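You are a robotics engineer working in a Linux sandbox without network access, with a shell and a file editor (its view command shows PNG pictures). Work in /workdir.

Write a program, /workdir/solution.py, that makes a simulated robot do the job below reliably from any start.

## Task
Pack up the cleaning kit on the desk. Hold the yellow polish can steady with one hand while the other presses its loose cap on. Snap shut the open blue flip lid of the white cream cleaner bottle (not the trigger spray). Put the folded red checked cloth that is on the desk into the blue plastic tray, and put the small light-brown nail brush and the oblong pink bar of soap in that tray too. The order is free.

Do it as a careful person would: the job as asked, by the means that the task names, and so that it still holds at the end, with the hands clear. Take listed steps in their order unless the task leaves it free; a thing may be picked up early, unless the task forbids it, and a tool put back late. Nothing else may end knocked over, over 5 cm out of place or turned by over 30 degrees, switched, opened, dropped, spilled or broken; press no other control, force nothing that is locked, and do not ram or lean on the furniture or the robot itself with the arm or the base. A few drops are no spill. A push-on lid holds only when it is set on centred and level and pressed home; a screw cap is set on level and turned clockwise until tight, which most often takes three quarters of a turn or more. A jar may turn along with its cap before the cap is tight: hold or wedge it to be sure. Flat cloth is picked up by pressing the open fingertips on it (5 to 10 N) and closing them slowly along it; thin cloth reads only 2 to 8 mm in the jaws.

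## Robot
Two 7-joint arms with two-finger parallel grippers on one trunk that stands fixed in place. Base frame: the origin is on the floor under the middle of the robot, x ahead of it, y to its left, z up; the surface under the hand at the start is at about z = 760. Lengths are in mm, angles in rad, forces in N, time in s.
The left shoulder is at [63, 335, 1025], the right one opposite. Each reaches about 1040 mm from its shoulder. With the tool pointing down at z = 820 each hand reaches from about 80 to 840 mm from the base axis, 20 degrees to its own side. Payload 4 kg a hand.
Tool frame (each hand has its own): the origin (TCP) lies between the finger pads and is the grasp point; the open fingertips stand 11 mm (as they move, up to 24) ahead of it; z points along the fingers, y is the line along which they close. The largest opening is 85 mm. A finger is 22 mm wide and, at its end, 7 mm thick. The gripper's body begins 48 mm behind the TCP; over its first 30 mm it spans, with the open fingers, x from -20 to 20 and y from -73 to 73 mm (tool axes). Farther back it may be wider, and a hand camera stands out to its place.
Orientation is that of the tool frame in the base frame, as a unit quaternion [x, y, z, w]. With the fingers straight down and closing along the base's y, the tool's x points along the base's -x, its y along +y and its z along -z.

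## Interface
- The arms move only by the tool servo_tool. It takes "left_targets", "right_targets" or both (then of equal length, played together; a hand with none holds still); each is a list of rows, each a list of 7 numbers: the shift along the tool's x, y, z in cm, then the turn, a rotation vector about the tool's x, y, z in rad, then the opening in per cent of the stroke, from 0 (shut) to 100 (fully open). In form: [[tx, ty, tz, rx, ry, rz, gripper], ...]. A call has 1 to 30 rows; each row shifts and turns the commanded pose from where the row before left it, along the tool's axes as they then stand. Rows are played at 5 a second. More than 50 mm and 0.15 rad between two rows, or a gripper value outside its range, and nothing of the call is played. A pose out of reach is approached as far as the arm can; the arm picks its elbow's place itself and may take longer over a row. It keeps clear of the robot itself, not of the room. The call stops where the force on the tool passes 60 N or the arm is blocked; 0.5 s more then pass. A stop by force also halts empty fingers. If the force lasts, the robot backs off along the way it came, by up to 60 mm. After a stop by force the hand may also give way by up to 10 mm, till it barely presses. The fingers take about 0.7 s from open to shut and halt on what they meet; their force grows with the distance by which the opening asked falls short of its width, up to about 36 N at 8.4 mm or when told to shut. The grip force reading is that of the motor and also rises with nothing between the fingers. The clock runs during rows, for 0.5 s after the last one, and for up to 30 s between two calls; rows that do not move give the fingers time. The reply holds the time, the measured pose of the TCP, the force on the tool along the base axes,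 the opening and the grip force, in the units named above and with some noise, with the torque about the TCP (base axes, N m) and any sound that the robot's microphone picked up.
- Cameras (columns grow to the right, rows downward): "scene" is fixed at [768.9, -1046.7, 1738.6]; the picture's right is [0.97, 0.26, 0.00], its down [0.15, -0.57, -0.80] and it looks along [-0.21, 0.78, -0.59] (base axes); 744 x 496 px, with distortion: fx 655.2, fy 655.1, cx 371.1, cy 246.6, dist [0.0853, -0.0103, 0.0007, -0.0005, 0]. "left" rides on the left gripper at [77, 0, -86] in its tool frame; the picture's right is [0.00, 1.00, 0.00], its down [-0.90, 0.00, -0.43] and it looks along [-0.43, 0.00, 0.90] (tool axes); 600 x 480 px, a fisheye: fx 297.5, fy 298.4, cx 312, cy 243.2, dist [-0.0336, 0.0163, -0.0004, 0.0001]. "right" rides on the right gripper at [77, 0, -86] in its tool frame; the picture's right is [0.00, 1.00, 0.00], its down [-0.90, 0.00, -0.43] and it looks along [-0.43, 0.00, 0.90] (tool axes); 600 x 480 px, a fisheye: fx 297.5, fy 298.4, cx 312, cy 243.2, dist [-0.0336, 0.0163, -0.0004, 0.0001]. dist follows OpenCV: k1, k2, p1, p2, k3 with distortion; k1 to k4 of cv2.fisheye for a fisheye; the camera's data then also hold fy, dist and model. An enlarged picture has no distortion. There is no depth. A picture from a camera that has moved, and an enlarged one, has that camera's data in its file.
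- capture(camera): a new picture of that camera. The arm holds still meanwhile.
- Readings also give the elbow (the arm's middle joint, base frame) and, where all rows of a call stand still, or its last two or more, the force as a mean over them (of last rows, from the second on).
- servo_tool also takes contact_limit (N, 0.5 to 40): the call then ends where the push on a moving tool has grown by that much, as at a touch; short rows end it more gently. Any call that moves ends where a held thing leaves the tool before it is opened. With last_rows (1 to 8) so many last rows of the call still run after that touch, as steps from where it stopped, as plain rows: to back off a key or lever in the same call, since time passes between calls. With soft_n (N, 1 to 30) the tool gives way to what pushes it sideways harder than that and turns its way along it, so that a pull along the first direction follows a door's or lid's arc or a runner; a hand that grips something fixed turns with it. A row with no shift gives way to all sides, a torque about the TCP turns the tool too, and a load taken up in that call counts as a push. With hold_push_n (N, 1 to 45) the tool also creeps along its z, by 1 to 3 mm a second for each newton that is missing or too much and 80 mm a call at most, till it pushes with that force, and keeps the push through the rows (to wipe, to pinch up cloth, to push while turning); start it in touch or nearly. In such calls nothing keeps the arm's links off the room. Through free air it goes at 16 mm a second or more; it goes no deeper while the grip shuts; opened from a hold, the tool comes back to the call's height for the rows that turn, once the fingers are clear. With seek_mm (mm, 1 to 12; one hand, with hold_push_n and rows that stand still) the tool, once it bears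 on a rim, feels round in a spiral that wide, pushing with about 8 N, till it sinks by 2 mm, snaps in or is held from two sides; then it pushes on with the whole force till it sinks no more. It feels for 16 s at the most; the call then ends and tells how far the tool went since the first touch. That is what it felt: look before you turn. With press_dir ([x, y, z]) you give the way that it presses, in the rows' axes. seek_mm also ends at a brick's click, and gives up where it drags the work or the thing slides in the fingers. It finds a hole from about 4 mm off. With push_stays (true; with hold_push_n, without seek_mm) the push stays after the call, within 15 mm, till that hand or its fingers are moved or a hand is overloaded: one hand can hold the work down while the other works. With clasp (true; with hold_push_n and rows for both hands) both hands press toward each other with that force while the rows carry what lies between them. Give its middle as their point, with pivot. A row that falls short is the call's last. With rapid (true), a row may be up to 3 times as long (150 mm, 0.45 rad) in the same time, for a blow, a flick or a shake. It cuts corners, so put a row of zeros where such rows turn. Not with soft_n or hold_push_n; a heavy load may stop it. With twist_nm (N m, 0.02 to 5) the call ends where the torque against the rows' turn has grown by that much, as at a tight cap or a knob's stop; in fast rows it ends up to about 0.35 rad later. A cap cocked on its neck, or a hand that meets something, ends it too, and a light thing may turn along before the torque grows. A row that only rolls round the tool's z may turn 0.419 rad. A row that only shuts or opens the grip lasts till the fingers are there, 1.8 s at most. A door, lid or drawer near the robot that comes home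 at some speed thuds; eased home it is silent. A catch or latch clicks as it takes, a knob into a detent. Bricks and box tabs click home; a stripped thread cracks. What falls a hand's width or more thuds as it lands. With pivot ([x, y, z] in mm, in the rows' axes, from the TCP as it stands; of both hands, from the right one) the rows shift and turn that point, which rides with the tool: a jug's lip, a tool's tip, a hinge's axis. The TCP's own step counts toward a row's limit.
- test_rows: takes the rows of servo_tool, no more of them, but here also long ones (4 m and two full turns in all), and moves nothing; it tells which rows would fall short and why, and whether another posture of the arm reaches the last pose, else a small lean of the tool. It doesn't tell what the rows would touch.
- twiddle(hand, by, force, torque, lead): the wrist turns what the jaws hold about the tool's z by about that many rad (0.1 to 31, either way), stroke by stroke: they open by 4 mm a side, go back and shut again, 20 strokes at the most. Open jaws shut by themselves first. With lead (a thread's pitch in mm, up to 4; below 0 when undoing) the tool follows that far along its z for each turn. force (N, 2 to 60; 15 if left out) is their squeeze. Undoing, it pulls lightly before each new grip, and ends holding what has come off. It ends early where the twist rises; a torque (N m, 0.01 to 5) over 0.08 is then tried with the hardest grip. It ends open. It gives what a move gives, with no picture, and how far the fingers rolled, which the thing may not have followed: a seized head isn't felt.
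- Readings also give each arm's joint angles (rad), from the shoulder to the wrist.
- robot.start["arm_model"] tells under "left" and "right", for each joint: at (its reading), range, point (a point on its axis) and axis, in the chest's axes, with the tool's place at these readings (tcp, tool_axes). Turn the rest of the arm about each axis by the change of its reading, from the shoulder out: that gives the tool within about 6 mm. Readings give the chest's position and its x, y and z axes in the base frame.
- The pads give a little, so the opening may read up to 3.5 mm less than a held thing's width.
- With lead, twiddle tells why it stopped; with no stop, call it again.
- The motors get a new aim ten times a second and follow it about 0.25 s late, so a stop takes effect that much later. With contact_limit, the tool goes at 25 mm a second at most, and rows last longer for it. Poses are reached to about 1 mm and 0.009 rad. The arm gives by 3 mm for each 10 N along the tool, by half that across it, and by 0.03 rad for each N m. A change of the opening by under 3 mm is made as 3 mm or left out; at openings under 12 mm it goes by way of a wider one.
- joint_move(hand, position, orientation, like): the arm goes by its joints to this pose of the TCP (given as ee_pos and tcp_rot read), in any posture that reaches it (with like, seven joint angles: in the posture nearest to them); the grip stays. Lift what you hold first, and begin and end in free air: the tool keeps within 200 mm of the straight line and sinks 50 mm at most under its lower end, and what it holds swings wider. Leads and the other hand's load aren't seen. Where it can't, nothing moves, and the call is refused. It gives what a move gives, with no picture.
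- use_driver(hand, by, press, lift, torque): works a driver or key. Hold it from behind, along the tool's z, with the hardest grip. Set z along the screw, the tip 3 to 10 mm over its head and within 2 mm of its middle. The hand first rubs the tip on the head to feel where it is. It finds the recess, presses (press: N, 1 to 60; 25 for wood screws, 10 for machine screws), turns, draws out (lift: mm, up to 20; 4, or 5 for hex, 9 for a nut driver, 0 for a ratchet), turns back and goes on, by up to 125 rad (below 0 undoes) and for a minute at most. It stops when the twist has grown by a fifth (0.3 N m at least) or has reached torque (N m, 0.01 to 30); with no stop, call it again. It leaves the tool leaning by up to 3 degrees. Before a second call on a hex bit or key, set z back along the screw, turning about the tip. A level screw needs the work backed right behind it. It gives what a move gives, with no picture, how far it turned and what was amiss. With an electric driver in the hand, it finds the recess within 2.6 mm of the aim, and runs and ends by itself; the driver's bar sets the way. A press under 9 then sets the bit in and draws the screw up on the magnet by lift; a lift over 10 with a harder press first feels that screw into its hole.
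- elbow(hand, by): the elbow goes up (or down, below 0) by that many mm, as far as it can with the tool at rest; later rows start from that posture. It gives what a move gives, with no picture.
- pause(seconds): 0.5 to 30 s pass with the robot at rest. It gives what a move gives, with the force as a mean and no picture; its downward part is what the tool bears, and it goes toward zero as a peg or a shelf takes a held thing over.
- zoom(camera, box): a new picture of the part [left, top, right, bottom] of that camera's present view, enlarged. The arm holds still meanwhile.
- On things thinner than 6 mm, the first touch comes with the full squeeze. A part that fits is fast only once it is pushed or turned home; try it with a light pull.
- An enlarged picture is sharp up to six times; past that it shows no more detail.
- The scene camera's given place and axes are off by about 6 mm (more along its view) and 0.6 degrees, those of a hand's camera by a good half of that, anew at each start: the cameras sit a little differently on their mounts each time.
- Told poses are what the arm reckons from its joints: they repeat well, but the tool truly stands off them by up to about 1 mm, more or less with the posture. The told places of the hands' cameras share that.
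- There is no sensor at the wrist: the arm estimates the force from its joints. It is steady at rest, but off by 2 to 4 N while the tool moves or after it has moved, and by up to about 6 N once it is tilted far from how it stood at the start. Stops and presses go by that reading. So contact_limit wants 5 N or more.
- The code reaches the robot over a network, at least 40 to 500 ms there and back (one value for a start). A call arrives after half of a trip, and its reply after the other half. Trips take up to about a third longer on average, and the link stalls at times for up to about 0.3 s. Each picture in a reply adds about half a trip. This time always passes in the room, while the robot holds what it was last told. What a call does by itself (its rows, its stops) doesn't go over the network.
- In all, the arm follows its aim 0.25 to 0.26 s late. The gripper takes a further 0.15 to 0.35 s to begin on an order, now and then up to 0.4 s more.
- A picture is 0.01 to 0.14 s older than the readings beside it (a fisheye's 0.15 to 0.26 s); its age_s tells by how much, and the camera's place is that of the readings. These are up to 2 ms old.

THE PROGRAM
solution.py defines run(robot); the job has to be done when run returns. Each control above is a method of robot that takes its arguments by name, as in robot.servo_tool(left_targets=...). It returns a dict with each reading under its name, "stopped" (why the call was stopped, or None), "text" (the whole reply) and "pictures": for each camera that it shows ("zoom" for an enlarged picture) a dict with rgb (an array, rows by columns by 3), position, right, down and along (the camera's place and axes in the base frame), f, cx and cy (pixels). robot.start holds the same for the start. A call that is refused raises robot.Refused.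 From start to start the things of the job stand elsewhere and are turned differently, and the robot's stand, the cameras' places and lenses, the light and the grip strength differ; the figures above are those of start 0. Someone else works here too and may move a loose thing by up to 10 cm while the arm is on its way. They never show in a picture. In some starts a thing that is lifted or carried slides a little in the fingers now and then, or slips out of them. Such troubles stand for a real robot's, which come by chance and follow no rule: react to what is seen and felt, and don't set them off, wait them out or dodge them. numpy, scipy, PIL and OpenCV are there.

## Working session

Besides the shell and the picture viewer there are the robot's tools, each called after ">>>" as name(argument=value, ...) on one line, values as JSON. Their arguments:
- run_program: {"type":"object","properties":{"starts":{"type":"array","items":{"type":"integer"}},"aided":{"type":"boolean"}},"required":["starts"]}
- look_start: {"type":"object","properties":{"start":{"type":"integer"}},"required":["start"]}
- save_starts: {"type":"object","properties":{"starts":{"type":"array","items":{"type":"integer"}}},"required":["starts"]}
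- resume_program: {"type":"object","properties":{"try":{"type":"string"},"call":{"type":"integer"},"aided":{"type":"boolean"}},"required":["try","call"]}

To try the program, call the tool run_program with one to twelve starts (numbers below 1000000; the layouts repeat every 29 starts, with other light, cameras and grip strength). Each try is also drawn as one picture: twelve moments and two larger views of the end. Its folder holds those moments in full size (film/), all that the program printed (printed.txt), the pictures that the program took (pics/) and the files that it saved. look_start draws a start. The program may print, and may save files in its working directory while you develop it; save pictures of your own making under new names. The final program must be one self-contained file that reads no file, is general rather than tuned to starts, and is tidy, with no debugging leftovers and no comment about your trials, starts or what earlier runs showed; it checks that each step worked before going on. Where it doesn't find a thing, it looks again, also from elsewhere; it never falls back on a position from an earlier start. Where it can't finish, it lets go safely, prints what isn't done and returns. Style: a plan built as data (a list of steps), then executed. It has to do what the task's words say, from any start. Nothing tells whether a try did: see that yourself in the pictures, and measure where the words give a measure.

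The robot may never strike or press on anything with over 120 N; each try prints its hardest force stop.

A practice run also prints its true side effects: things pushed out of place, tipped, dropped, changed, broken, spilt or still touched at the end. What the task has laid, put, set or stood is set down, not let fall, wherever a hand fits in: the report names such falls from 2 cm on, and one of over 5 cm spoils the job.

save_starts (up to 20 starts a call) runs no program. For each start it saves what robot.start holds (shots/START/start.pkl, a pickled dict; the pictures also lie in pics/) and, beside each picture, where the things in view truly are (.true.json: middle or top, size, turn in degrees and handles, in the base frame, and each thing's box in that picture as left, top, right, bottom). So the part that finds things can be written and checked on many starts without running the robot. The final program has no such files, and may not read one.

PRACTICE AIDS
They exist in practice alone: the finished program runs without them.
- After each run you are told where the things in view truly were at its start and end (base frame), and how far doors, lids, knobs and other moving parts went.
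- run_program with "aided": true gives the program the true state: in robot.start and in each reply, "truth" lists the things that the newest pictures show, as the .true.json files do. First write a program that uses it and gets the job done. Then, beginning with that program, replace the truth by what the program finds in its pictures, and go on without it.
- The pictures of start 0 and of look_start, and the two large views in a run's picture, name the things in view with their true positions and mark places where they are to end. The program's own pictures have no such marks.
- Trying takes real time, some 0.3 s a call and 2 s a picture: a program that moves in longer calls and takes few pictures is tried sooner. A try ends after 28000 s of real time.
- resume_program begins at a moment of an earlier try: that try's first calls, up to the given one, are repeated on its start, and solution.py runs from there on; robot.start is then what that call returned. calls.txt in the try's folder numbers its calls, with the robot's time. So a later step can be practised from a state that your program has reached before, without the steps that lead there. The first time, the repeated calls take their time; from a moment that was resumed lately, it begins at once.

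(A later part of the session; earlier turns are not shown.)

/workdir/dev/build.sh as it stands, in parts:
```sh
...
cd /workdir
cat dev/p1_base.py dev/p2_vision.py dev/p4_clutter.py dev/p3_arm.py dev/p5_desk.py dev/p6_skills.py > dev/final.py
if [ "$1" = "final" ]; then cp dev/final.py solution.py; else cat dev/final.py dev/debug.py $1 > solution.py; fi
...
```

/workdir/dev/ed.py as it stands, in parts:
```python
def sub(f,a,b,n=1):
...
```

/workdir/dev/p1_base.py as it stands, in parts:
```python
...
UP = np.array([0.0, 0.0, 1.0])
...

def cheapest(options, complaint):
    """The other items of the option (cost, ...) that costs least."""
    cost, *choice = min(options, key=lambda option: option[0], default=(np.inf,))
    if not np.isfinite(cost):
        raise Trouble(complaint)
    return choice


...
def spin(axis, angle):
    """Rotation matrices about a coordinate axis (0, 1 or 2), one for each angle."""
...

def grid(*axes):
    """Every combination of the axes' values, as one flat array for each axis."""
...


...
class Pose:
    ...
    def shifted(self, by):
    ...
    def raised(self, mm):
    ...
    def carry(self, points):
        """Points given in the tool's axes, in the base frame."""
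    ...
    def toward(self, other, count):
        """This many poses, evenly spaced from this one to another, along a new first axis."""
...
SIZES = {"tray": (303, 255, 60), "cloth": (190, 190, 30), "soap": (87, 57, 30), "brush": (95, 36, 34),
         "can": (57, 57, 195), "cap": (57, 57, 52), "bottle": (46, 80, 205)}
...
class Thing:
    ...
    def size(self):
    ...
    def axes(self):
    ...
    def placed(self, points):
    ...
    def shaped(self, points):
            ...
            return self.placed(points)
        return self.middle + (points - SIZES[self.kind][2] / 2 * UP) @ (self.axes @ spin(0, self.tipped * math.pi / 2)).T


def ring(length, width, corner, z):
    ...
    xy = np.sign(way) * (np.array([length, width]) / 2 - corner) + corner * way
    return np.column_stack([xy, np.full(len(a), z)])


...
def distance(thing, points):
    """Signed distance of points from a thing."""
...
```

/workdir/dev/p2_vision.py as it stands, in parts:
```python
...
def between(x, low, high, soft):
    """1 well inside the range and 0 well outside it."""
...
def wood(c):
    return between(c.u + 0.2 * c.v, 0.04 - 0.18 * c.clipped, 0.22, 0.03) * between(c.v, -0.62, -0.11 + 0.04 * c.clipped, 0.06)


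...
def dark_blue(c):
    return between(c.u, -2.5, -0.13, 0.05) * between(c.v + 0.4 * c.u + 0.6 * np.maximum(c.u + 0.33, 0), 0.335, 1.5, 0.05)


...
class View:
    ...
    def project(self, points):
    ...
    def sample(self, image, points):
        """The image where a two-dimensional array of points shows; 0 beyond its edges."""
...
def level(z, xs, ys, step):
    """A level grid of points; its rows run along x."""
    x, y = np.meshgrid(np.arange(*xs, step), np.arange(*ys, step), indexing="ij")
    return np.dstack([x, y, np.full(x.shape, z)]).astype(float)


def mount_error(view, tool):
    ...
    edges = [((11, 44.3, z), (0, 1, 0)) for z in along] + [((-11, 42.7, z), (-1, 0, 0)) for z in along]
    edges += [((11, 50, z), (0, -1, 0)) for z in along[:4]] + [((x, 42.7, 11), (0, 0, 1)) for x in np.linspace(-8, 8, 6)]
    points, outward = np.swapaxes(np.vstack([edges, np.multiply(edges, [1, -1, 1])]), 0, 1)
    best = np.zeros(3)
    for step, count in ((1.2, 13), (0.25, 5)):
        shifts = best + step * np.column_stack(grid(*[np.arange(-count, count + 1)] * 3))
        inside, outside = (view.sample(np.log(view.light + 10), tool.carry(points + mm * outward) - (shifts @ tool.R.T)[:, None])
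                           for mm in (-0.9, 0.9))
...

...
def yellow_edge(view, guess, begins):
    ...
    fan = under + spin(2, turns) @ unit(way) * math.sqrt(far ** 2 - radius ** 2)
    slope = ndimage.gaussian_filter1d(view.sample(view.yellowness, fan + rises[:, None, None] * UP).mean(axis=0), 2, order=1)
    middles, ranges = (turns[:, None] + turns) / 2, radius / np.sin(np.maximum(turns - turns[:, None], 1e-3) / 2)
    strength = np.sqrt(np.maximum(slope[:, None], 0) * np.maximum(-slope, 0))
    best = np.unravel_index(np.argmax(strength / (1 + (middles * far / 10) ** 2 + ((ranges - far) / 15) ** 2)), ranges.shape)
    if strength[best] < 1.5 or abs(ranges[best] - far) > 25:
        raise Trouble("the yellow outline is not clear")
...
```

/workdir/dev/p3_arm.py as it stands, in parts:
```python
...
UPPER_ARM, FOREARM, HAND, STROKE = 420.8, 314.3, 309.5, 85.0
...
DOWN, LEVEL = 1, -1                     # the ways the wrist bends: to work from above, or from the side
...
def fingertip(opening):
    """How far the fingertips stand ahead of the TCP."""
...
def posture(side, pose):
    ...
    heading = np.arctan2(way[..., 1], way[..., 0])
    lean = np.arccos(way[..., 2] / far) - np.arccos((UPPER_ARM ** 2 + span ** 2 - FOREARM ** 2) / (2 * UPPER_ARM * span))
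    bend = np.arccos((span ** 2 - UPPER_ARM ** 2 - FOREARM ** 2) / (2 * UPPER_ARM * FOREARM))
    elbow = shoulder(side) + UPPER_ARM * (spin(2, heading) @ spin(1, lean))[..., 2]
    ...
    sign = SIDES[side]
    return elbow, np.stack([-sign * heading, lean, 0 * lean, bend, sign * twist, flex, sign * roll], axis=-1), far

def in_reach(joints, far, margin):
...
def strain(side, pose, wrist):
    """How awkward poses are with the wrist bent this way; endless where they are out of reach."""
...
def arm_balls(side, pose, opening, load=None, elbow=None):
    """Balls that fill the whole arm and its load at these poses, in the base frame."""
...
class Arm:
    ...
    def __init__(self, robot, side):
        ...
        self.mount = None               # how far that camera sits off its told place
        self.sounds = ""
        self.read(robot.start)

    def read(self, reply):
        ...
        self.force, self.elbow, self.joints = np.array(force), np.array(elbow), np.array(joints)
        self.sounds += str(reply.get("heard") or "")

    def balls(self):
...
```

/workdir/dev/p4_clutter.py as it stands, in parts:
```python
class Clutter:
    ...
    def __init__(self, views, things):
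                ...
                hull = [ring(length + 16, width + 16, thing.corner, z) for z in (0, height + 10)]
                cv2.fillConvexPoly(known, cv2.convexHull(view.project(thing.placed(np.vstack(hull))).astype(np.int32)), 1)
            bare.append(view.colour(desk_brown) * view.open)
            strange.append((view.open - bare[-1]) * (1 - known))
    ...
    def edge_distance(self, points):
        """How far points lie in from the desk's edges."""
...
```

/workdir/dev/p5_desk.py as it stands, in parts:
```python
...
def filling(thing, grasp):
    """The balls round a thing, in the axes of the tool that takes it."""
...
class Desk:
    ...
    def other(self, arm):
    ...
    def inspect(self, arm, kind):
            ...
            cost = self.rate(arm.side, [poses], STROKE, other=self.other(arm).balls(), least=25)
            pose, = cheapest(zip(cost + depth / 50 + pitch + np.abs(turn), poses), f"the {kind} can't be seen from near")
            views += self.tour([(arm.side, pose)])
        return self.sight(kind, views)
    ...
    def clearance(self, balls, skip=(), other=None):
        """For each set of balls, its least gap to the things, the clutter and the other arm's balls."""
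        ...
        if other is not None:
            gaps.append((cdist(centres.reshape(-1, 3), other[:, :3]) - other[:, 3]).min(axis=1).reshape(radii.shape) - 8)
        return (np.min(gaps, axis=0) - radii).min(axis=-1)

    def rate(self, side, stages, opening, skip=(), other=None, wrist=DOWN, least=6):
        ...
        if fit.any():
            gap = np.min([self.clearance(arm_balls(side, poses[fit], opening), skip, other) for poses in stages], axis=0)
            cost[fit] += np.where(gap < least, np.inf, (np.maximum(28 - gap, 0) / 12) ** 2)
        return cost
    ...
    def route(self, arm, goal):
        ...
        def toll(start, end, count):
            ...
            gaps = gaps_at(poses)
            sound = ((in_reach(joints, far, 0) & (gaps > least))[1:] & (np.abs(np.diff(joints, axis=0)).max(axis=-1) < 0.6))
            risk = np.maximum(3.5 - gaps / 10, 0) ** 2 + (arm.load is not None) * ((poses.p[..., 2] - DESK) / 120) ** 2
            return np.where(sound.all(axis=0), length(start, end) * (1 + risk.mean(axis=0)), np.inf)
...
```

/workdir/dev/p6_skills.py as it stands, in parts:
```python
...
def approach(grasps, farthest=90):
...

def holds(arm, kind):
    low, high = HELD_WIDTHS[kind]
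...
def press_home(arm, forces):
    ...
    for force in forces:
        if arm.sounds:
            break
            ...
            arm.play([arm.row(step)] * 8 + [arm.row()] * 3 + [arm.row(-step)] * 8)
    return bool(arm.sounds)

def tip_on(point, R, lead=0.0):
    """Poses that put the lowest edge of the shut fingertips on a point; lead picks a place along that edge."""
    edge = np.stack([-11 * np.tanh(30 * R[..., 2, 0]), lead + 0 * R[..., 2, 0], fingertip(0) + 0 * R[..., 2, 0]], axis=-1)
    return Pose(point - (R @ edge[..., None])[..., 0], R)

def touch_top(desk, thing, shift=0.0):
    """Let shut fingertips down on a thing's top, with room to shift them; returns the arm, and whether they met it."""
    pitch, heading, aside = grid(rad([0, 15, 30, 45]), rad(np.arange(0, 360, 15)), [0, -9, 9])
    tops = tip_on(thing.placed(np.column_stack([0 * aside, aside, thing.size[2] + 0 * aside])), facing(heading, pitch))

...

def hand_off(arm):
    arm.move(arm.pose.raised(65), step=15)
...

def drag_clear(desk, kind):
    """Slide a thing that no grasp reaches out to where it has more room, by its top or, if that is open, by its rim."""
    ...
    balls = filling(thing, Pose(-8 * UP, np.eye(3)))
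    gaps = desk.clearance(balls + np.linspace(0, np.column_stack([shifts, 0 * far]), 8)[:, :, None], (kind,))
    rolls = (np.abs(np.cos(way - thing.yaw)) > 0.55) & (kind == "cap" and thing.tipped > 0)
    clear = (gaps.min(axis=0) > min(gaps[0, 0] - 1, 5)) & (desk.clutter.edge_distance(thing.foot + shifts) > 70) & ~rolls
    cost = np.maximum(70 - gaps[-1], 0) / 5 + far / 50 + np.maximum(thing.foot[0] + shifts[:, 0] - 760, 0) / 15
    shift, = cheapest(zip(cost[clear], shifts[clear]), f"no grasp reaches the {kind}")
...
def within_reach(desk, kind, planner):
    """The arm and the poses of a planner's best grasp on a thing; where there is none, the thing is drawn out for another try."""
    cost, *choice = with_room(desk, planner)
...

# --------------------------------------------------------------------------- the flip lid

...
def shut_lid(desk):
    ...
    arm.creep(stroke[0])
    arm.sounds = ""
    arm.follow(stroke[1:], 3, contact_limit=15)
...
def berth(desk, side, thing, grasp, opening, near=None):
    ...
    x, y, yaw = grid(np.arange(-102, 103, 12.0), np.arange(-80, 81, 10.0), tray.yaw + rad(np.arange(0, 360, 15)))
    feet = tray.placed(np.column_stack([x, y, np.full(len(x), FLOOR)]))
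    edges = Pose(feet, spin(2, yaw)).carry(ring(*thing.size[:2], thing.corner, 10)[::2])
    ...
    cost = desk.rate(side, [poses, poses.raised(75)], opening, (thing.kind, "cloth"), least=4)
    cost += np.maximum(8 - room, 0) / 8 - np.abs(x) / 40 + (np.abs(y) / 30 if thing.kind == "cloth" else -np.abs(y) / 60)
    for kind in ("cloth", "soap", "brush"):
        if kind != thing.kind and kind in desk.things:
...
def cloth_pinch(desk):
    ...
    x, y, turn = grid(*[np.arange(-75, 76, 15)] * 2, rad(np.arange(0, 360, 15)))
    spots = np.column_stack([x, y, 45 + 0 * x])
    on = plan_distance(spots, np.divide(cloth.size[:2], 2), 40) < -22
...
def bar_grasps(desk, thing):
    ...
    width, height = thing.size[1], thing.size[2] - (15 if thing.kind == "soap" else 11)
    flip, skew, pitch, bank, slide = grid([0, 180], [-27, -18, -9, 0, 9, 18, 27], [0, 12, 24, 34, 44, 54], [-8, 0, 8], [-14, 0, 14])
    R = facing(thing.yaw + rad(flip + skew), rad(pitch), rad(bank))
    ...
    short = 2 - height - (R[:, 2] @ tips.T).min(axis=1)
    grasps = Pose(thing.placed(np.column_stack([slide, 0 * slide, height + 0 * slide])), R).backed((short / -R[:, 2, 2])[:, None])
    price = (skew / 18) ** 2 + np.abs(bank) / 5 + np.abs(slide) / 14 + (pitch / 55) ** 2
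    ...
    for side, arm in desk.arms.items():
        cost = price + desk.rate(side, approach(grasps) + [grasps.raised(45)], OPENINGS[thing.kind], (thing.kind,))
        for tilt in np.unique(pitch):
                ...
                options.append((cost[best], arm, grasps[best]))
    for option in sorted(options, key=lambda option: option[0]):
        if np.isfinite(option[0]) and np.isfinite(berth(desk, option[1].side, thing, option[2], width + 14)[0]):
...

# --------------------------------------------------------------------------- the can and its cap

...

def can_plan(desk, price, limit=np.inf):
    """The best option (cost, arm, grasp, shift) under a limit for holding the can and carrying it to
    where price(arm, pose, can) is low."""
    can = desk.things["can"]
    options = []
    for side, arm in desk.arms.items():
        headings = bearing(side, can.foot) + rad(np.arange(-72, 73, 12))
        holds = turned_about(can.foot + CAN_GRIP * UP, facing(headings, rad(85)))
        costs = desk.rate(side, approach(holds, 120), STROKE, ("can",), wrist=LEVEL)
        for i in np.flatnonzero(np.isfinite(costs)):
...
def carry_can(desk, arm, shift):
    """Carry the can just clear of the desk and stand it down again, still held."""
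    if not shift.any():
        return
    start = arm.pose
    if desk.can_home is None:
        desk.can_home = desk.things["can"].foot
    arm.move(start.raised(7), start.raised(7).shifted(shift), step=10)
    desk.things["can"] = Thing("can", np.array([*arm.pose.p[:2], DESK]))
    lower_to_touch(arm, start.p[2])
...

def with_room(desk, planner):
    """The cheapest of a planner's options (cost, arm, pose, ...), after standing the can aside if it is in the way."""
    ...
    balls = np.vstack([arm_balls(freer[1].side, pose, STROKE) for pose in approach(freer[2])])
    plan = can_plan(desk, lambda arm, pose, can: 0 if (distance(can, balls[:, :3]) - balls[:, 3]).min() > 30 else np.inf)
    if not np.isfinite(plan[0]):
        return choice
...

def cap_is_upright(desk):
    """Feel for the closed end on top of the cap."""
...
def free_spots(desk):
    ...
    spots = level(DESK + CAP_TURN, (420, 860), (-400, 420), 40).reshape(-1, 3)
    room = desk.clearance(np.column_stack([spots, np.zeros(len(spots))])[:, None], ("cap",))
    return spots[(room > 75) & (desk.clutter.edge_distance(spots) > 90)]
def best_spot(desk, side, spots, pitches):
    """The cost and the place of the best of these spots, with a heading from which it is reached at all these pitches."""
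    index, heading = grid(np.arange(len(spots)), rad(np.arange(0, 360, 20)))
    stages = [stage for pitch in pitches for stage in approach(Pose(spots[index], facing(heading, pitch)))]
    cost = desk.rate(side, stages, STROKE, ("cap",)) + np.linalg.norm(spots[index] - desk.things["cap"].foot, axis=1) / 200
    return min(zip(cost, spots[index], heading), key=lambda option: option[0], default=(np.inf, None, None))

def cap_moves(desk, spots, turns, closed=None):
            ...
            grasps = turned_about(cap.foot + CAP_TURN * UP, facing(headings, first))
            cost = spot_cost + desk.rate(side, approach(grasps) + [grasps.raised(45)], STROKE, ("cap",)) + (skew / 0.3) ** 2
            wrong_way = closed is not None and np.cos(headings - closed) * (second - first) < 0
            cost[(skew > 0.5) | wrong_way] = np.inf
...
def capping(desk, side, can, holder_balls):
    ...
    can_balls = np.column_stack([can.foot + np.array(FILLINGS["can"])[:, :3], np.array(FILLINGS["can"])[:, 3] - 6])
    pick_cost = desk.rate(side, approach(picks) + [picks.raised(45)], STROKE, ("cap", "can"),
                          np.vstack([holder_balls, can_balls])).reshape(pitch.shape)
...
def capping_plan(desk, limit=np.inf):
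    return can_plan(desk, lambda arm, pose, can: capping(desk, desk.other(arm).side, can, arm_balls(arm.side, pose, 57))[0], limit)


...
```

```bash
cd /workdir && rm -rf dev_bak4 && cp -r dev dev_bak4 && cat > /tmp/e.py <<'EOF'
exec(open('/workdir/dev/ed.py').read())
f='p1_base.py'
sub(f,'''        return self.middle + (points - SIZES[self.kind][2] / 2 * UP) @ (self.axes @ spin(0, self.tipped * math.pi / 2)).T
''','''        axes = self.axes @ spin(0, self.tipped * math.pi / 2)
        return self.middle + (points - SIZES[self.kind][2] / 2 * UP) @ axes.T
''')
sub(f,'''def grid(*axes):''','''def stacked(*columns):
    """Vectors from their coordinates, each of which may be a number or an array."""
    return np.stack(np.broadcast_arrays(*columns), axis=-1).astype(float)


def grid(*axes):''')
sub(f,'''    return np.column_stack([xy, np.full(len(a), z)])''','''    return stacked(*xy.T, z)''')
sub(f,'''def cheapest(options, complaint):
    """The other items of the option (cost, ...) that costs least."""
    cost, *choice = min(options, key=lambda option: option[0], default=(np.inf,))
''','''def cost_of(option):
    """An option is a tuple of a cost and whatever is to be chosen; an endless cost rules it out."""
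    return option[0]


def cheapest(options, complaint):
    """The choice that costs least."""
    cost, *choice = min(options, key=cost_of, default=(np.inf,))
''')
f='p2_vision.py'
sub(f,'''    return between(c.u + 0.2 * c.v, 0.04 - 0.18 * c.clipped, 0.22, 0.03) * between(c.v, -0.62, -0.11 + 0.04 * c.clipped, 0.06)
''','''    return (between(c.u + 0.2 * c.v, 0.04 - 0.18 * c.clipped, 0.22, 0.03)
            * between(c.v, -0.62, -0.11 + 0.04 * c.clipped, 0.06))
''')
sub(f,'''    return between(c.u, -2.5, -0.13, 0.05) * between(c.v + 0.4 * c.u + 0.6 * np.maximum(c.u + 0.33, 0), 0.335, 1.5, 0.05)
''','''    return (between(c.u, -2.5, -0.13, 0.05)
            * between(c.v + 0.4 * c.u + 0.6 * np.maximum(c.u + 0.33, 0), 0.335, 1.5, 0.05))
''')
sub(f,'''    edges += [((11, 50, z), (0, -1, 0)) for z in along[:4]] + [((x, 42.7, 11), (0, 0, 1)) for x in np.linspace(-8, 8, 6)]
''','''    edges += [((11, 50, z), (0, -1, 0)) for z in along[:4]]
    edges += [((x, 42.7, 11), (0, 0, 1)) for x in np.linspace(-8, 8, 6)]
''')
sub(f,'''    best = np.zeros(3)
    for step, count''','''    light, best = np.log(view.light + 10), np.zeros(3)
    for step, count''')
sub(f,'view.sample(np.log(view.light + 10), tool.carry(','view.sample(light, tool.carry(')
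sub(f,'''    slope = ndimage.gaussian_filter1d(view.sample(view.yellowness, fan + rises[:, None, None] * UP).mean(axis=0), 2, order=1)
''','''    across = view.sample(view.yellowness, fan + rises[:, None, None] * UP).mean(axis=0)
    slope = ndimage.gaussian_filter1d(across, 2, order=1)
''')
sub(f,'''    best = np.unravel_index(np.argmax(strength / (1 + (middles * far / 10) ** 2 + ((ranges - far) / 15) ** 2)), ranges.shape)
''','''    surprise = 1 + (middles * far / 10) ** 2 + ((ranges - far) / 15) ** 2
    best = np.unravel_index(np.argmax(strength / surprise), ranges.shape)
''')
sub(f,'''    x, y = np.meshgrid(np.arange(*xs, step), np.arange(*ys, step), indexing="ij")
    return np.dstack([x, y, np.full(x.shape, z)]).astype(float)
''','''    return stacked(np.arange(*xs, step)[:, None], np.arange(*ys, step), z)
''')
f='p3_arm.py'
sub(f,'''    lean = np.arccos(way[..., 2] / far) - np.arccos((UPPER_ARM ** 2 + span ** 2 - FOREARM ** 2) / (2 * UPPER_ARM * span))
''','''    rise = np.arccos((UPPER_ARM ** 2 + span ** 2 - FOREARM ** 2) / (2 * UPPER_ARM * span))
    lean = np.arccos(way[..., 2] / far) - rise
''')
sub(f,'np.stack([-sign * heading, lean, 0 * lean, bend, sign * twist, flex, sign * roll], axis=-1)','stacked(-sign * heading, lean, 0, bend, sign * twist, flex, sign * roll)')
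sub(f,'''        self.sounds = ""
''','''        self.snapped = False            # whether something was heard to snap home
''')
sub(f,'''        self.sounds += str(reply.get("heard") or "")
''','''        self.snapped |= any(sound in str(reply.get("heard")) for sound in ("click", "snap"))
''')
f='p4_clutter.py'
sub(f,'''                cv2.fillConvexPoly(known, cv2.convexHull(view.project(thing.placed(np.vstack(hull))).astype(np.int32)), 1)
''','''                pixels = view.project(thing.placed(np.vstack(hull))).astype(np.int32)
                cv2.fillConvexPoly(known, cv2.convexHull(pixels), 1)
''')
f='p5_desk.py'
sub(f,'''            pose, = cheapest(zip(cost + depth / 50 + pitch + np.abs(turn), poses), f"the {kind} can't be seen from near")
''','''            cost += depth / 50 + pitch + np.abs(turn)
            pose, = cheapest(zip(cost, poses), f"the {kind} can't be seen from near")
''')
sub(f,'''            gaps.append((cdist(centres.reshape(-1, 3), other[:, :3]) - other[:, 3]).min(axis=1).reshape(radii.shape) - 8)
''','''            apart = cdist(centres.reshape(-1, 3), other[:, :3]) - other[:, 3]
            gaps.append(apart.min(axis=1).reshape(radii.shape) - 8)
''')
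sub(f,'''            gap = np.min([self.clearance(arm_balls(side, poses[fit], opening), skip, other) for poses in stages], axis=0)
''','''            gap = np.min([self.clearance(arm_balls(side, each[fit], opening), skip, other) for each in stages], axis=0)
''')
sub(f,'''            sound = ((in_reach(joints, far, 0) & (gaps > least))[1:] & (np.abs(np.diff(joints, axis=0)).max(axis=-1) < 0.6))
''','''            smooth = np.abs(np.diff(joints, axis=0)).max(axis=-1) < 0.6
            sound = smooth & (in_reach(joints, far, 0) & (gaps > least))[1:]
''')
f='p6_skills.py'
sub(f,'if arm.sounds:','if arm.snapped:'); sub(f,'return bool(arm.sounds)','return arm.snapped'); sub(f,'.sounds = ""','.snapped = False',0)
sub(f,'''np.stack([-11 * np.tanh(30 * R[..., 2, 0]), lead + 0 * R[..., 2, 0], fingertip(0) + 0 * R[..., 2, 0]], axis=-1)''','''stacked(-11 * np.tanh(30 * R[..., 2, 0]), lead, fingertip(0))''')
sub(f,'np.column_stack([0 * aside, aside, thing.size[2] + 0 * aside])','stacked(0, aside, thing.size[2])')
sub(f,'np.column_stack([shifts, 0 * far])','stacked(*shifts.T, 0)')
sub(f,'''    clear = (gaps.min(axis=0) > min(gaps[0, 0] - 1, 5)) & (desk.clutter.edge_distance(thing.foot + shifts) > 70) & ~rolls
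''','''    inland = desk.clutter.edge_distance(thing.foot + shifts) > 70
    clear = (gaps.min(axis=0) > min(gaps[0, 0] - 1, 5)) & inland & ~rolls
''')
sub(f,'''"""The arm and the poses of a planner's best grasp on a thing; where there is none, the thing is drawn out for another try."""''','''"""A planner's best choice of grasp on a thing; where there is none, the thing is drawn out for another try."""''')
sub(f,'np.column_stack([x, y, np.full(len(x), FLOOR)])','stacked(x, y, FLOOR)')
sub(f,'''    cost += np.maximum(8 - room, 0) / 8 - np.abs(x) / 40 + (np.abs(y) / 30 if thing.kind == "cloth" else -np.abs(y) / 60)
''','''    cost += np.maximum(8 - room, 0) / 8 - np.abs(x) / 40 + np.abs(y) / (30 if thing.kind == "cloth" else -60)
''')
sub(f,'np.column_stack([x, y, 45 + 0 * x])','stacked(x, y, 45)')
sub(f,'''grid([0, 180], [-27, -18, -9, 0, 9, 18, 27], [0, 12, 24, 34, 44, 54], [-8, 0, 8], [-14, 0, 14])''','''grid([0, 180], range(-27, 28, 9), [0, 12, 24, 34, 44, 54], [-8, 0, 8], [-14, 0, 14])''')
sub(f,'np.column_stack([slide, 0 * slide, height + 0 * slide])','stacked(slide, 0, height)')
sub(f,'np.column_stack([spots, np.zeros(len(spots))])','stacked(*spots.T, 0)')
sub(f,'key=lambda option: option[0]','key=cost_of',0)
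sub(f,'''    can = desk.things["can"]
    way = hold.toward(hold.shifted(shift), 9)
    gaps = desk.clearance(arm_balls(arm.side, way.raised(6), STROKE, filling(can, hold)), ("can",))
    return not shift.any() or (np.isfinite(strain(arm.side, way[1:], LEVEL)).all() and gaps.min() > min(least, gaps[0] - 1)
                               and desk.clutter.edge_distance(way.p)[-1] > 50 and retreat(desk, arm, way[-1], least) >= 60)
''','''    if not shift.any():
        return True
    way = hold.toward(hold.shifted(shift), 9)
    gaps = desk.clearance(arm_balls(arm.side, way.raised(6), STROKE, filling(desk.things["can"], hold)), ("can",))
    return (np.isfinite(strain(arm.side, way[1:], LEVEL)).all() and gaps.min() > min(least, gaps[0] - 1)
            and desk.clutter.edge_distance(way.p)[-1] > 50 and retreat(desk, arm, way[-1], least) >= 60)
''')
sub(f,'''    plan = can_plan(desk, lambda arm, pose, can: 0 if (distance(can, balls[:, :3]) - balls[:, 3]).min() > 30 else np.inf)
''','''
    def in_the_way(arm, pose, can):
        return 0 if (distance(can, balls[:, :3]) - balls[:, 3]).min() > 30 else np.inf

    plan = can_plan(desk, in_the_way)
''')
sub(f,'"""The cost and the place of the best of these spots, with a heading from which it is reached at all these pitches."""','"""The best option (cost, spot, heading) for reaching one of these spots at all these pitches."""')
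sub(f,'''    cost = desk.rate(side, stages, STROKE, ("cap",)) + np.linalg.norm(spots[index] - desk.things["cap"].foot, axis=1) / 200
''','''    far = np.linalg.norm(spots[index] - desk.things["cap"].foot, axis=1)
    cost = desk.rate(side, stages, STROKE, ("cap",)) + far / 200
''')
sub(f,'''            cost = spot_cost + desk.rate(side, approach(grasps) + [grasps.raised(45)], STROKE, ("cap",)) + (skew / 0.3) ** 2
''','''            cost = spot_cost + (skew / 0.3) ** 2 + desk.rate(side, picking(grasps), STROKE, ("cap",))
''')
sub(f,'approach(grasps) + [grasps.raised(45)]','picking(grasps)'); sub(f,'approach(picks) + [picks.raised(45)]','picking(picks)')
sub(f,'''def holds(arm, kind):''','''def picking(grasps):
    return approach(grasps) + [grasps.raised(45)]


def holds(arm, kind):''')
sub(f,'''    return can_plan(desk, lambda arm, pose, can: capping(desk, desk.other(arm).side, can, arm_balls(arm.side, pose, 57))[0], limit)
''','''    """The best option (cost, arm, grasp, shift) for holding the can while the other hand caps it."""
    def price(arm, pose, can):
        return cost_of(capping(desk, desk.other(arm).side, can, arm_balls(arm.side, pose, SIZES["can"][0])))

    return can_plan(desk, price, limit)
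''')
# reorder sections
s=open('/workdir/dev/p6_skills.py').read()
def take(a,b):
    global s
    i=s.index(a); j=s.index(b,i); t=s[i:j]; s=s[:i]+s[j:]; return t
bar='# '+'-'*75+' '
room=take('def touch_top(','def hand_off(')+take('def drag_clear(',bar+'the flip lid')
can=take('def can_plan(','def with_room(')
wr=take('def with_room(','def cap_is_upright(')
s=s.replace(bar+'the flip lid',bar+'holding the can\n\nCAN_GRIP = 118.0                        # the height over its foot at which it is held\n\n\n'+can+bar+'making room for a grasp\n\n'+wr+room+bar+'the flip lid')
i=s.index(bar+'the can and its cap'); j=s.index('def cap_is_upright(')
s=s[:i]+bar+'''the cap

CAP_GRIP = 34.0                         # the height over its rim at which it is held for capping
CAP_TURN = 30.0                         # and the height at which it is held for moving, however it lies
CAP_SQUEEZE = 47.0                      # an opening that holds the thin cap without crushing it
AWKWARD = 12                            # a cost of capping over which the cap is first stood elsewhere
# Pairs of pitches, in degrees, at which the cap may be taken and set down.
QUARTER_TURNS = [(-45, 30), (-30, 45), (-15, 58)]
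NO_TURNS = [(pitch, pitch) for pitch in (-15, 0, 15, 30, 45)]


'''+s[j:]
open('/workdir/dev/p6_skills.py','w').write(s)
EOF
python3 /tmp/e.py && dev/build.sh && awk 'length>120{print FILENAME":"FNR": "$0}' dev/p[1-6]_*.py; sed -n '/holding the can/,/the flip lid/p;/- the cap$/,$p' dev/p6_skills.py
```

```text
1749 dev/final.py
dev/p6_skills.py:374:     flip, skew, pitch, bank, slide = grid([0, 180], range(-27, 28, 9), [0, 12, 24, 34, 44, 54], [-8, 0, 8], [-14, 0, 14])
# --------------------------------------------------------------------------- holding the can

CAN_GRIP = 118.0                        # the height over its foot at which it is held


def can_plan(desk, price, limit=np.inf):
    """The best option (cost, arm, grasp, shift) under a limit for holding the can and carrying it to
    where price(arm, pose, can) is low."""
    can = desk.things["can"]
    options = []
    for side, arm in desk.arms.items():
        headings = bearing(side, can.foot) + rad(np.arange(-72, 73, 12))
        holds = turned_about(can.foot + CAN_GRIP * UP, facing(headings, rad(85)))
        costs = desk.rate(side, approach(holds, 120), STROKE, ("can",), wrist=LEVEL)
        for i in np.flatnonzero(np.isfinite(costs)):
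            options.append((costs[i], arm, holds[i], np.zeros(3)))
            options += [(costs[i] + 3 + far / 50, arm, holds[i], spin(2, rad(way)) @ [far, 0, 0])
                        for far in (45, 90, 140, 200) for way in range(0, 360, 30)]
    best = (np.inf,)
    for cost, arm, hold, shift in sorted(options, key=cost_of):
        if cost < limit and can_way_is_clear(desk, arm, hold, shift):
            stretch = max(posture(arm.side, hold.shifted(shift))[2] - 680, 0) / 8
            total = cost + stretch + price(arm, hold.shifted(shift), replace(can, foot=can.foot + shift))
            if total < limit:
                best, limit = (total, arm, hold, shift), total
    return best


def can_way_is_clear(desk, arm, hold, shift, least=12):
    """Whether the can may be carried by this shift, and the hand then be drawn back from it."""
    if not shift.any():
        return True
    way = hold.toward(hold.shifted(shift), 9)
    gaps = desk.clearance(arm_balls(arm.side, way.raised(6), STROKE, filling(desk.things["can"], hold)), ("can",))
    return (np.isfinite(strain(arm.side, way[1:], LEVEL)).all() and gaps.min() > min(least, gaps[0] - 1)
            and desk.clutter.edge_distance(way.p)[-1] > 50 and retreat(desk, arm, way[-1], least) >= 60)


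def retreat(desk, arm, hold, least=4):
    """How far the open hand can back away from the can."""
    way = hold.toward(hold.backed(120), 9)
    clear = desk.clearance(arm_balls(arm.side, way, STROKE), ("can", "cap")) > least
    return 15 * np.cumprod(clear[1:]).sum()


def take_can(desk, arm, hold):
    desk.park(desk.other(arm))
    desk.close_in(arm, "can", hold, (120, 60))
    arm.grip(0)
    check_hold(arm, "can")
    arm.held = "can"
    desk.things["can"] = Thing("can", np.array([*arm.pose.p[:2], DESK]))


def carry_can(desk, arm, shift):
    """Carry the can just clear of the desk and stand it down again, still held."""
    if not shift.any():
        return
    start = arm.pose
    if desk.can_home is None:
        desk.can_home = desk.things["can"].foot
    arm.move(start.raised(7), start.raised(7).shifted(shift), step=10)
    desk.things["can"] = Thing("can", np.array([*arm.pose.p[:2], DESK]))
    lower_to_touch(arm, start.p[2])
    check_hold(arm, "can")


def leave_can(desk, arm):
    release(arm, STROKE)
    arm.move(arm.pose.backed(retreat(desk, arm, arm.pose)), step=15)


# --------------------------------------------------------------------------- making room for a grasp

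def with_room(desk, planner):
    """The cheapest of a planner's options (cost, arm, pose, ...), after standing the can aside if it is in the way."""
    def best():
        return min(planner(), key=cost_of, default=(np.inf,))

    choice = best()
    if choice[0] < 3 or "can" not in desk.things:
        return choice
    can = desk.things.pop("can")
    freer = best()
    desk.things["can"] = can
    if choice[0] <= freer[0] + 3:
        return choice
    balls = np.vstack([arm_balls(freer[1].side, pose, STROKE) for pose in approach(freer[2])])

    def in_the_way(arm, pose, can):
        return 0 if (distance(can, balls[:, :3]) - balls[:, 3]).min() > 30 else np.inf

    plan = can_plan(desk, in_the_way)
    if not np.isfinite(plan[0]):
        return choice
    _, holder, hold, shift = plan
    take_can(desk, holder, hold)
    carry_can(desk, holder, shift)
    leave_can(desk, holder)
    return best()


def touch_top(desk, thing, shift=0.0):
    """Let shut fingertips down on a thing's top, with room to shift them; returns the arm, and whether they met it."""
    pitch, heading, aside = grid(rad([0, 15, 30, 45]), rad(np.arange(0, 360, 15)), [0, -9, 9])
    tops = tip_on(thing.placed(stacked(0, aside, thing.size[2])), facing(heading, pitch))

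    def options():
        for side, arm in desk.arms.items():
            cost = desk.rate(side, [tops.raised(60), tops, tops.shifted(shift)], 0, (thing.kind,), least=2)
            cost += desk.rate(side, [tops.raised(60)], STROKE) + pitch + np.abs(aside) / 6
            yield cost.min(), arm, tops[np.argmin(cost)]

    arm, top = cheapest([with_room(desk, options)], f"the {thing.kind} is out of reach")
    desk.park(desk.other(arm))
    desk.travel(arm, top.raised(60))
    arm.grip(0)
    return arm, lower_to_touch(arm, top.p[2])


def drag_clear(desk, kind):
    """Slide a thing that no grasp reaches out to where it has more room, by its top or, if that is open, by its rim."""
    thing = desk.things[kind]
    far, way = grid([30, 55, 80, 110], rad(np.arange(0, 360, 15)))
    shifts = far[:, None] * spin(2, way)[..., 0]
    balls = filling(thing, Pose(-8 * UP, np.eye(3)))
    gaps = desk.clearance(balls + np.linspace(0, stacked(*shifts.T, 0), 8)[:, :, None], (kind,))
    rolls = (np.abs(np.cos(way - thing.yaw)) > 0.55) & (kind == "cap" and thing.tipped > 0)
    inland = desk.clutter.edge_distance(thing.foot + shifts) > 70
    clear = (gaps.min(axis=0) > min(gaps[0, 0] - 1, 5)) & inland & ~rolls
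    cost = np.maximum(70 - gaps[-1], 0) / 5 + far / 50 + np.maximum(thing.foot[0] + shifts[:, 0] - 760, 0) / 15
    shift, = cheapest(zip(cost[clear], shifts[clear]), f"no grasp reaches the {kind}")
    arm, touched = touch_top(desk, thing, shift)
    pressing = {"hold_push_n": 7, "press_dir": (-UP @ arm.pose.R).tolist()}
    arm.follow([arm.pose.shifted(shift)], 6, **(pressing if touched else {"contact_limit": 10}))
    hand_off(arm)
    desk.things[kind] = replace(thing, foot=thing.foot + shift)
    raise Moved(f"the {kind} had to be drawn out first")


def within_reach(desk, kind, planner):
    """A planner's best choice of grasp on a thing; where there is none, the thing is drawn out for another try."""
    cost, *choice = with_room(desk, planner)
    if not np.isfinite(cost):
        desk.handled.add(kind)
        drag_clear(desk, kind)
    return choice


# --------------------------------------------------------------------------- the flip lid
# --------------------------------------------------------------------------- the cap

CAP_GRIP = 34.0                         # the height over its rim at which it is held for capping
CAP_TURN = 30.0                         # and the height at which it is held for moving, however it lies
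CAP_SQUEEZE = 47.0                      # an opening that holds the thin cap without crushing it
AWKWARD = 12                            # a cost of capping over which the cap is first stood elsewhere
# Pairs of pitches, in degrees, at which the cap may be taken and set down.
QUARTER_TURNS = [(-45, 30), (-30, 45), (-15, 58)]
NO_TURNS = [(pitch, pitch) for pitch in (-15, 0, 15, 30, 45)]


def cap_is_upright(desk):
    """Feel for the closed end on top of the cap."""
    cap = desk.things["cap"]
    if cap.tipped:
        return False
    arm, touched = touch_top(desk, cap)
    hand_off(arm)
    return touched


def free_spots(desk):
    """Places for the middle of the cap that have room round them."""
    spots = level(DESK + CAP_TURN, (420, 860), (-400, 420), 40).reshape(-1, 3)
    room = desk.clearance(stacked(*spots.T, 0)[:, None], ("cap",))
    return spots[(room > 75) & (desk.clutter.edge_distance(spots) > 90)]


def best_spot(desk, side, spots, pitches):
    """The best option (cost, spot, heading) for reaching one of these spots at all these pitches."""
    index, heading = grid(np.arange(len(spots)), rad(np.arange(0, 360, 20)))
    stages = [stage for pitch in pitches for stage in approach(Pose(spots[index], facing(heading, pitch)))]
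    far = np.linalg.norm(spots[index] - desk.things["cap"].foot, axis=1)
    cost = desk.rate(side, stages, STROKE, ("cap",)) + far / 200
    return min(zip(cost, spots[index], heading), key=cost_of, default=(np.inf, None, None))


def cap_moves(desk, spots, turns, closed=None):
    """Options (cost, arm, grasp, last pose) for taking the cap at one pitch and setting it down on a spot
    at another.  The end toward the camera rises as the pitch grows."""
    cap = desk.things["cap"]
    headings = rad(np.arange(0, 360, 9))
    skew = np.abs(wrapped(headings - cap.yaw - math.pi / 2, math.pi)) * cap.tipped
    for (side, arm), pitches in itertools.product(desk.arms.items(), rad(turns)):
        spot_cost, spot, heading = best_spot(desk, side, spots, pitches)
        for first, second in (pitches, pitches[::-1]) if np.isfinite(spot_cost) else ():
            grasps = turned_about(cap.foot + CAP_TURN * UP, facing(headings, first))
            cost = spot_cost + (skew / 0.3) ** 2 + desk.rate(side, picking(grasps), STROKE, ("cap",))
            wrong_way = closed is not None and np.cos(headings - closed) * (second - first) < 0
            cost[(skew > 0.5) | wrong_way] = np.inf
            yield cost.min(), arm, grasps[np.argmin(cost)], Pose(spot, facing(heading, second))


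def take_cap(desk, arm, grasp):
    desk.close_in(arm, "cap", grasp, (90, 45))
    arm.grip(CAP_SQUEEZE)
    lift(desk, arm, desk.things["cap"], 45)


def move_cap(desk, spots, turns, closed=None):
    """Set the cap down on one of these spots.  Takes and returns the heading of a lying cap's closed
    end, where that is known."""
    stood = not desk.things["cap"].tipped
    arm, grasp, goal = within_reach(desk, "cap", partial(cap_moves, desk, spots, turns, closed))
    desk.park(desk.other(arm))
    take_cap(desk, arm, grasp)
    desk.travel(arm, goal.raised(45))
    lower_to_touch(arm, goal.p[2] + 3)
    check_hold(arm, "cap")
    release(arm, STROKE)
    arm.move(arm.pose.backed(90), step=15)
    heading, pitch = goal.attitude()
    laid = stood and abs(pitch - grasp.attitude()[1]) > rad(45)
    desk.things["cap"] = Thing("cap", goal.p - CAP_TURN * UP, heading + math.pi / 2, tipped=int(laid))
    lies = desk.inspect(arm, "cap").tipped and laid
    return heading + math.pi * (pitch < grasp.attitude()[1]) if lies else None


def right_cap(desk):
    """Stand a cap that may have fallen over on its rim again."""
    closed = None
    for _ in range(5):
        if cap_is_upright(desk):
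            return
        closed = move_cap(desk, free_spots(desk), QUARTER_TURNS, closed)
    raise Trouble("the cap can't be stood on its rim")


def capping(desk, side, can, holder_balls):
    """The cost of the best way to cap the held can, the grasp on the cap and the pose that seats it."""
    heading, pitch = np.meshgrid(rad(np.arange(0, 360, 15)), rad([0, 12, 22, 31, 39, 46]))
    R = facing(heading.ravel(), pitch.ravel())
    picks = turned_about(desk.things["cap"].foot + CAP_GRIP * UP, R)
    seats = picks.shifted(can.foot + CAP_SEAT * UP - desk.things["cap"].foot)
    seat_cost = desk.rate(side, [seats, seats.raised(55)], STROKE, ("cap", "can"), holder_balls).reshape(pitch.shape)
    if not np.isfinite(seat_cost).any():
        return np.inf, None, None
    can_balls = np.column_stack([can.foot + np.array(FILLINGS["can"])[:, :3], np.array(FILLINGS["can"])[:, 3] - 6])
    pick_cost = desk.rate(side, picking(picks), STROKE, ("cap", "can"),
                          np.vstack([holder_balls, can_balls])).reshape(pitch.shape)
    total = pick_cost.min(axis=1) + seat_cost.min(axis=1) + (pitch[:, 0] / rad(40)) ** 2
    row = np.argmin(total)
    pick, seat = (row * pitch.shape[1] + np.argmin(cost[row]) for cost in (pick_cost, seat_cost))
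    return total[row], picks[pick], seats[seat]


def capping_plan(desk, limit=np.inf):
    """The best option (cost, arm, grasp, shift) for holding the can while the other hand caps it."""
    """The best option (cost, arm, grasp, shift) for holding the can while the other hand caps it."""
    def price(arm, pose, can):
    def price(arm, pose, can):
        return cost_of(capping(desk, desk.other(arm).side, can, arm_balls(arm.side, pose, SIZES["can"][0])))
        return cost_of(capping(desk, desk.other(arm).side, can, arm_balls(arm.side, pose, SIZES["can"][0])))


    return can_plan(desk, price, limit)
    return can_plan(desk, price, limit)




def handier_spots(desk, limit):
def handier_spots(desk, limit):
    """The spots from which capping would cost least, if that is less than this."""
    """The spots from which capping would cost least, if that is less than this."""
    cap, spots, costs = desk.things["cap"], free_spots(desk), []
    cap, spots, costs = desk.things["cap"], free_spots(desk), []
    for spot in spots:
    for spot in spots:
        desk.things["cap"] = Thing("cap", spot - CAP_TURN * UP)
        desk.things["cap"] = Thing("cap", spot - CAP_TURN * UP)
        costs.append(capping_plan(desk, limit)[0])
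        costs.append(capping_plan(desk, limit)[0])
        limit = min(limit, costs[-1] + 1)
        limit = min(limit, costs[-1] + 1)
    desk.things["cap"] = cap
    desk.things["cap"] = cap
    return spots[np.less(costs, limit)]
    return spots[np.less(costs, limit)]




def centre_cap(desk, holder, capper):
def centre_cap(desk, holder, capper):
    """Steer the cap over the can by the holding hand's camera; returns how far it has to sink."""
    """Steer the cap over the can by the holding hand's camera; returns how far it has to sink."""
    hang = -CAP_GRIP * UP
    hang = -CAP_GRIP * UP
    for _ in range(5):
    for _ in range(5):
        check_hold(capper, "cap")
        check_hold(capper, "cap")
        view = desk.look(holder)
        view = desk.look(holder)
        seat = yellow_edge(view, desk.things["can"].foot + BAND[1] * UP, begins=False) + (CAP_SEAT - BAND[1]) * UP
        seat = yellow_edge(view, desk.things["can"].foot + BAND[1] * UP, begins=False) + (CAP_SEAT - BAND[1]) * UP
        hang = yellow_edge(view, capper.pose.p + hang, begins=True) - capper.pose.p
        hang = yellow_edge(view, capper.pose.p + hang, begins=True) - capper.pose.p
        way = seat - capper.pose.p - hang
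        way = seat - capper.pose.p - hang
        if np.linalg.norm(way[:2]) < 1.6:
        if np.linalg.norm(way[:2]) < 1.6:
            return -way[2]
            return -way[2]
        capper.move(capper.pose.shifted(way * [1, 1, 0]), step=5)
        capper.move(capper.pose.shifted(way * [1, 1, 0]), step=5)
    raise Trouble("the cap can't be centred over the can")
    raise Trouble("the cap can't be centred over the can")




def set_cap_on(desk, holder, capper, seat):
def set_cap_on(desk, holder, capper, seat):
    """Let the held cap down over the can's dome until it sits on its seat."""
    """Let the held cap down over the can's dome until it sits on its seat."""
    desk.travel(capper, seat.raised(55))
    desk.travel(capper, seat.raised(55))
    for _ in range(3):
    for _ in range(3):
        capper.move(Pose(np.array([*capper.pose.p[:2], seat.p[2] + 37]), seat.R), step=8)
        capper.move(Pose(np.array([*capper.pose.p[:2], seat.p[2] + 37]), seat.R), step=8)
        seated = capper.pose.p[2] - centre_cap(desk, holder, capper)
        seated = capper.pose.p[2] - centre_cap(desk, holder, capper)
        capper.snapped = False
        capper.snapped = False
        if lower_to_touch(capper, seated) and capper.pose.p[2] < seated + 6:
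        if lower_to_touch(capper, seated) and capper.pose.p[2] < seated + 6:
            return check_hold(capper, "cap")
            return check_hold(capper, "cap")
    capper.move(capper.pose.raised(40), step=8)
    capper.move(capper.pose.raised(40), step=8)
    raise Trouble("the cap does not sit down on the can")
    raise Trouble("the cap does not sit down on the can")




def press_cap(desk, capper):
def press_cap(desk, capper):
    """Press the cap by its sides and, if that is not enough, on its top.  If it won't snap on, take it off again."""
    """Press the cap by its sides and, if that is not enough, on its top.  If it won't snap on, take it off again."""
    seated, load = capper.pose, capper.load
    seated, load = capper.pose, capper.load
    snapped = press_home(capper, PRESSES[:2])
    snapped = press_home(capper, PRESSES[:2])
    release(capper, STROKE)
    release(capper, STROKE)
    capper.move(seated.raised(55), step=12)
    capper.move(seated.raised(55), step=12)
    if not snapped:
    if not snapped:
        capper.grip(0)
        capper.grip(0)
        top = tip_on(desk.things["can"].foot + (CAP_SEAT + SIZES["cap"][2]) * UP, seated.R)
        top = tip_on(desk.things["can"].foot + (CAP_SEAT + SIZES["cap"][2]) * UP, seated.R)
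        capper.move(top.raised(15), step=10)
        capper.move(top.raised(15), step=10)
        snapped = lower_to_touch(capper, top.p[2]) and press_home(capper, PRESSES[1:])
        snapped = lower_to_touch(capper, top.p[2]) and press_home(capper, PRESSES[1:])
        capper.move(top.raised(40), step=12)
        capper.move(top.raised(40), step=12)
        capper.grip(STROKE)
        capper.grip(STROKE)
    if not snapped:
    if not snapped:
        capper.creep(seated)
        capper.creep(seated)
        capper.grip(CAP_SQUEEZE)
        capper.grip(CAP_SQUEEZE)
        capper.held, capper.load = "cap", load
        capper.held, capper.load = "cap", load
        capper.move(seated.raised(55), step=8)
        capper.move(seated.raised(55), step=8)
        raise Trouble("the cap did not snap on")
        raise Trouble("the cap did not snap on")




def cap_can(desk):
def cap_can(desk):
    """Hold the can with one hand; with the other set the cap on and press it home."""
    """Hold the can with one hand; with the other set the cap on and press it home."""
    if "cap" in desk.handled:
    if "cap" in desk.handled:
        right_cap(desk)
        right_cap(desk)
    plan = capping_plan(desk)
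    plan = capping_plan(desk)
    spots = handier_spots(desk, plan[0] - 3) if plan[0] > AWKWARD else ()
    spots = handier_spots(desk, plan[0] - 3) if plan[0] > AWKWARD else ()
    if len(spots):
    if len(spots):
        move_cap(desk, spots, NO_TURNS)
        move_cap(desk, spots, NO_TURNS)
        right_cap(desk)
        right_cap(desk)
        plan = capping_plan(desk)
        plan = capping_plan(desk)
    holder, hold, shift = cheapest([plan], "the can can't be held where it is needed")
    holder, hold, shift = cheapest([plan], "the can can't be held where it is needed")
    capper = desk.other(holder)
    capper = desk.other(holder)
    take_can(desk, holder, hold)
    take_can(desk, holder, hold)
    carry_can(desk, holder, shift)
    carry_can(desk, holder, shift)
    can = desk.things["can"]
    can = desk.things["can"]
    grasp, seat = cheapest([capping(desk, capper.side, can, holder.balls())], "the cap can't be brought to the can")
    grasp, seat = cheapest([capping(desk, capper.side, can, holder.balls())], "the cap can't be brought to the can")
    take_cap(desk, capper, grasp)
    take_cap(desk, capper, grasp)
    set_cap_on(desk, holder, capper, seat)
    set_cap_on(desk, holder, capper, seat)
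    press_cap(desk, capper)
    press_cap(desk, capper)
    desk.fastened.add("can")
    desk.fastened.add("can")
    desk.park(capper)
    desk.park(capper)
    if desk.can_home is not None:
    if desk.can_home is not None:
        shifts = np.linspace(desk.can_home - can.foot, 0, 8)
        shifts = np.linspace(desk.can_home - can.foot, 0, 8)
        carry_can(desk, holder, next(each for each in shifts if can_way_is_clear(desk, holder, holder.pose, each, 4)))
        carry_can(desk, holder, next(each for each in shifts if can_way_is_clear(desk, holder, holder.pose, each, 4)))
    desk.things["cap"] = Thing("cap", desk.things["can"].foot + CAP_SEAT * UP)
    desk.things["cap"] = Thing("cap", desk.things["can"].foot + CAP_SEAT * UP)
    leave_can(desk, holder)
    leave_can(desk, holder)




# --------------------------------------------------------------------------- the job
# --------------------------------------------------------------------------- the job


def get_ready(desk):
def get_ready(desk):
    """Turn both hands' cameras toward the desk and take stock of it."""
    """Turn both hands' cameras toward the desk and take stock of it."""
    for side, pose in LOOKOUTS[:2]:
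    for side, pose in LOOKOUTS[:2]:
        desk.arms[side].swing(pose)
        desk.arms[side].swing(pose)
    desk.survey(KINDS)
    desk.survey(KINDS)




def put_back(desk, arm):
def put_back(desk, arm):
    """Bring the held thing over the place it was taken from."""
    """Bring the held thing over the place it was taken from."""
    desk.travel(arm, arm.source.raised(170 if arm.held == "cloth" else 45))
    desk.travel(arm, arm.source.raised(170 if arm.held == "cloth" else 45))




def let_go(desk, arm):
def let_go(desk, arm):
    """After trouble: set down whatever is held, and open the jaws clear of it."""
    """After trouble: set down whatever is held, and open the jaws clear of it."""
    if arm.held == "can":
    if arm.held == "can":
        leave_can(desk, arm)
        leave_can(desk, arm)
    if arm.held and holds(arm, arm.held):
    if arm.held and holds(arm, arm.held):
        attempt(desk, put_back, arm)
        attempt(desk, put_back, arm)
    if arm.held and holds(arm, arm.held):
    if arm.held and holds(arm, arm.held):
        lower_to_touch(arm, arm.source.p[2])
        lower_to_touch(arm, arm.source.p[2])
        release(arm, arm.width + 20)
        release(arm, arm.width + 20)
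        arm.move(arm.pose.raised(70), step=15)
        arm.move(arm.pose.raised(70), step=15)
    release(arm, STROKE)
    release(arm, STROKE)




@dataclass
@dataclass
class Step:
class Step:
    what: str
    what: str
    needs: tuple                        # the things whose places it has to know
    needs: tuple                        # the things whose places it has to know
    do: callable
    do: callable
    done: callable
    done: callable




def stowing(kind, name, do):
def stowing(kind, name, do):
    return Step(f"put the {name} in the tray", (kind, "tray"), do, partial(in_tray, kind=kind))
    return Step(f"put the {name} in the tray", (kind, "tray"), do, partial(in_tray, kind=kind))




PLAN = [
PLAN = [
    Step("look over the desk", (), get_ready, lambda desk: desk.clutter is not None),
    Step("look over the desk", (), get_ready, lambda desk: desk.clutter is not None),
    Step("snap the flip lid shut", ("bottle",), shut_lid, lambda desk: "bottle" in desk.fastened),
    Step("snap the flip lid shut", ("bottle",), shut_lid, lambda desk: "bottle" in desk.fastened),
    stowing("cloth", "cloth", stow_cloth),
    stowing("soap", "soap", partial(stow_bar, kind="soap")),
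    stowing("brush", "nail brush", partial(stow_bar, kind="brush")),
    Step("press the cap on the can", ("can", "cap"), cap_can, lambda desk: "can" in desk.fastened),
]
ROUNDS, TRIES = 2, 4


def attempt(desk, action, subject):
    """Returns the trouble that the action ran into, if any."""
    try:
        return action(desk, subject)
    except (Trouble, desk.robot.Refused) as trouble:
        print(trouble)
        return trouble


def carry_out(desk, step):
    desk.locate(step.needs)
    if not step.done(desk):
        step.do(desk)


def run(robot):
    desk = Desk(robot)
    for step in PLAN * ROUNDS:
        for _ in range(TRIES):
            trouble = None if step.done(desk) else attempt(desk, carry_out, step)
            if trouble:
                desk.unsure.update(() if isinstance(trouble, Moved) else step.needs)
                for arm in sorted(desk.arms.values(), key=lambda each: each.held == "can"):
                    attempt(desk, let_go, arm)
    for arm in desk.arms.values():
        attempt(desk, Desk.park, arm)
    undone = [step.what for step in PLAN if not step.done(desk)]
    print("Not done: " + "; ".join(undone) if undone else "All done.")
```

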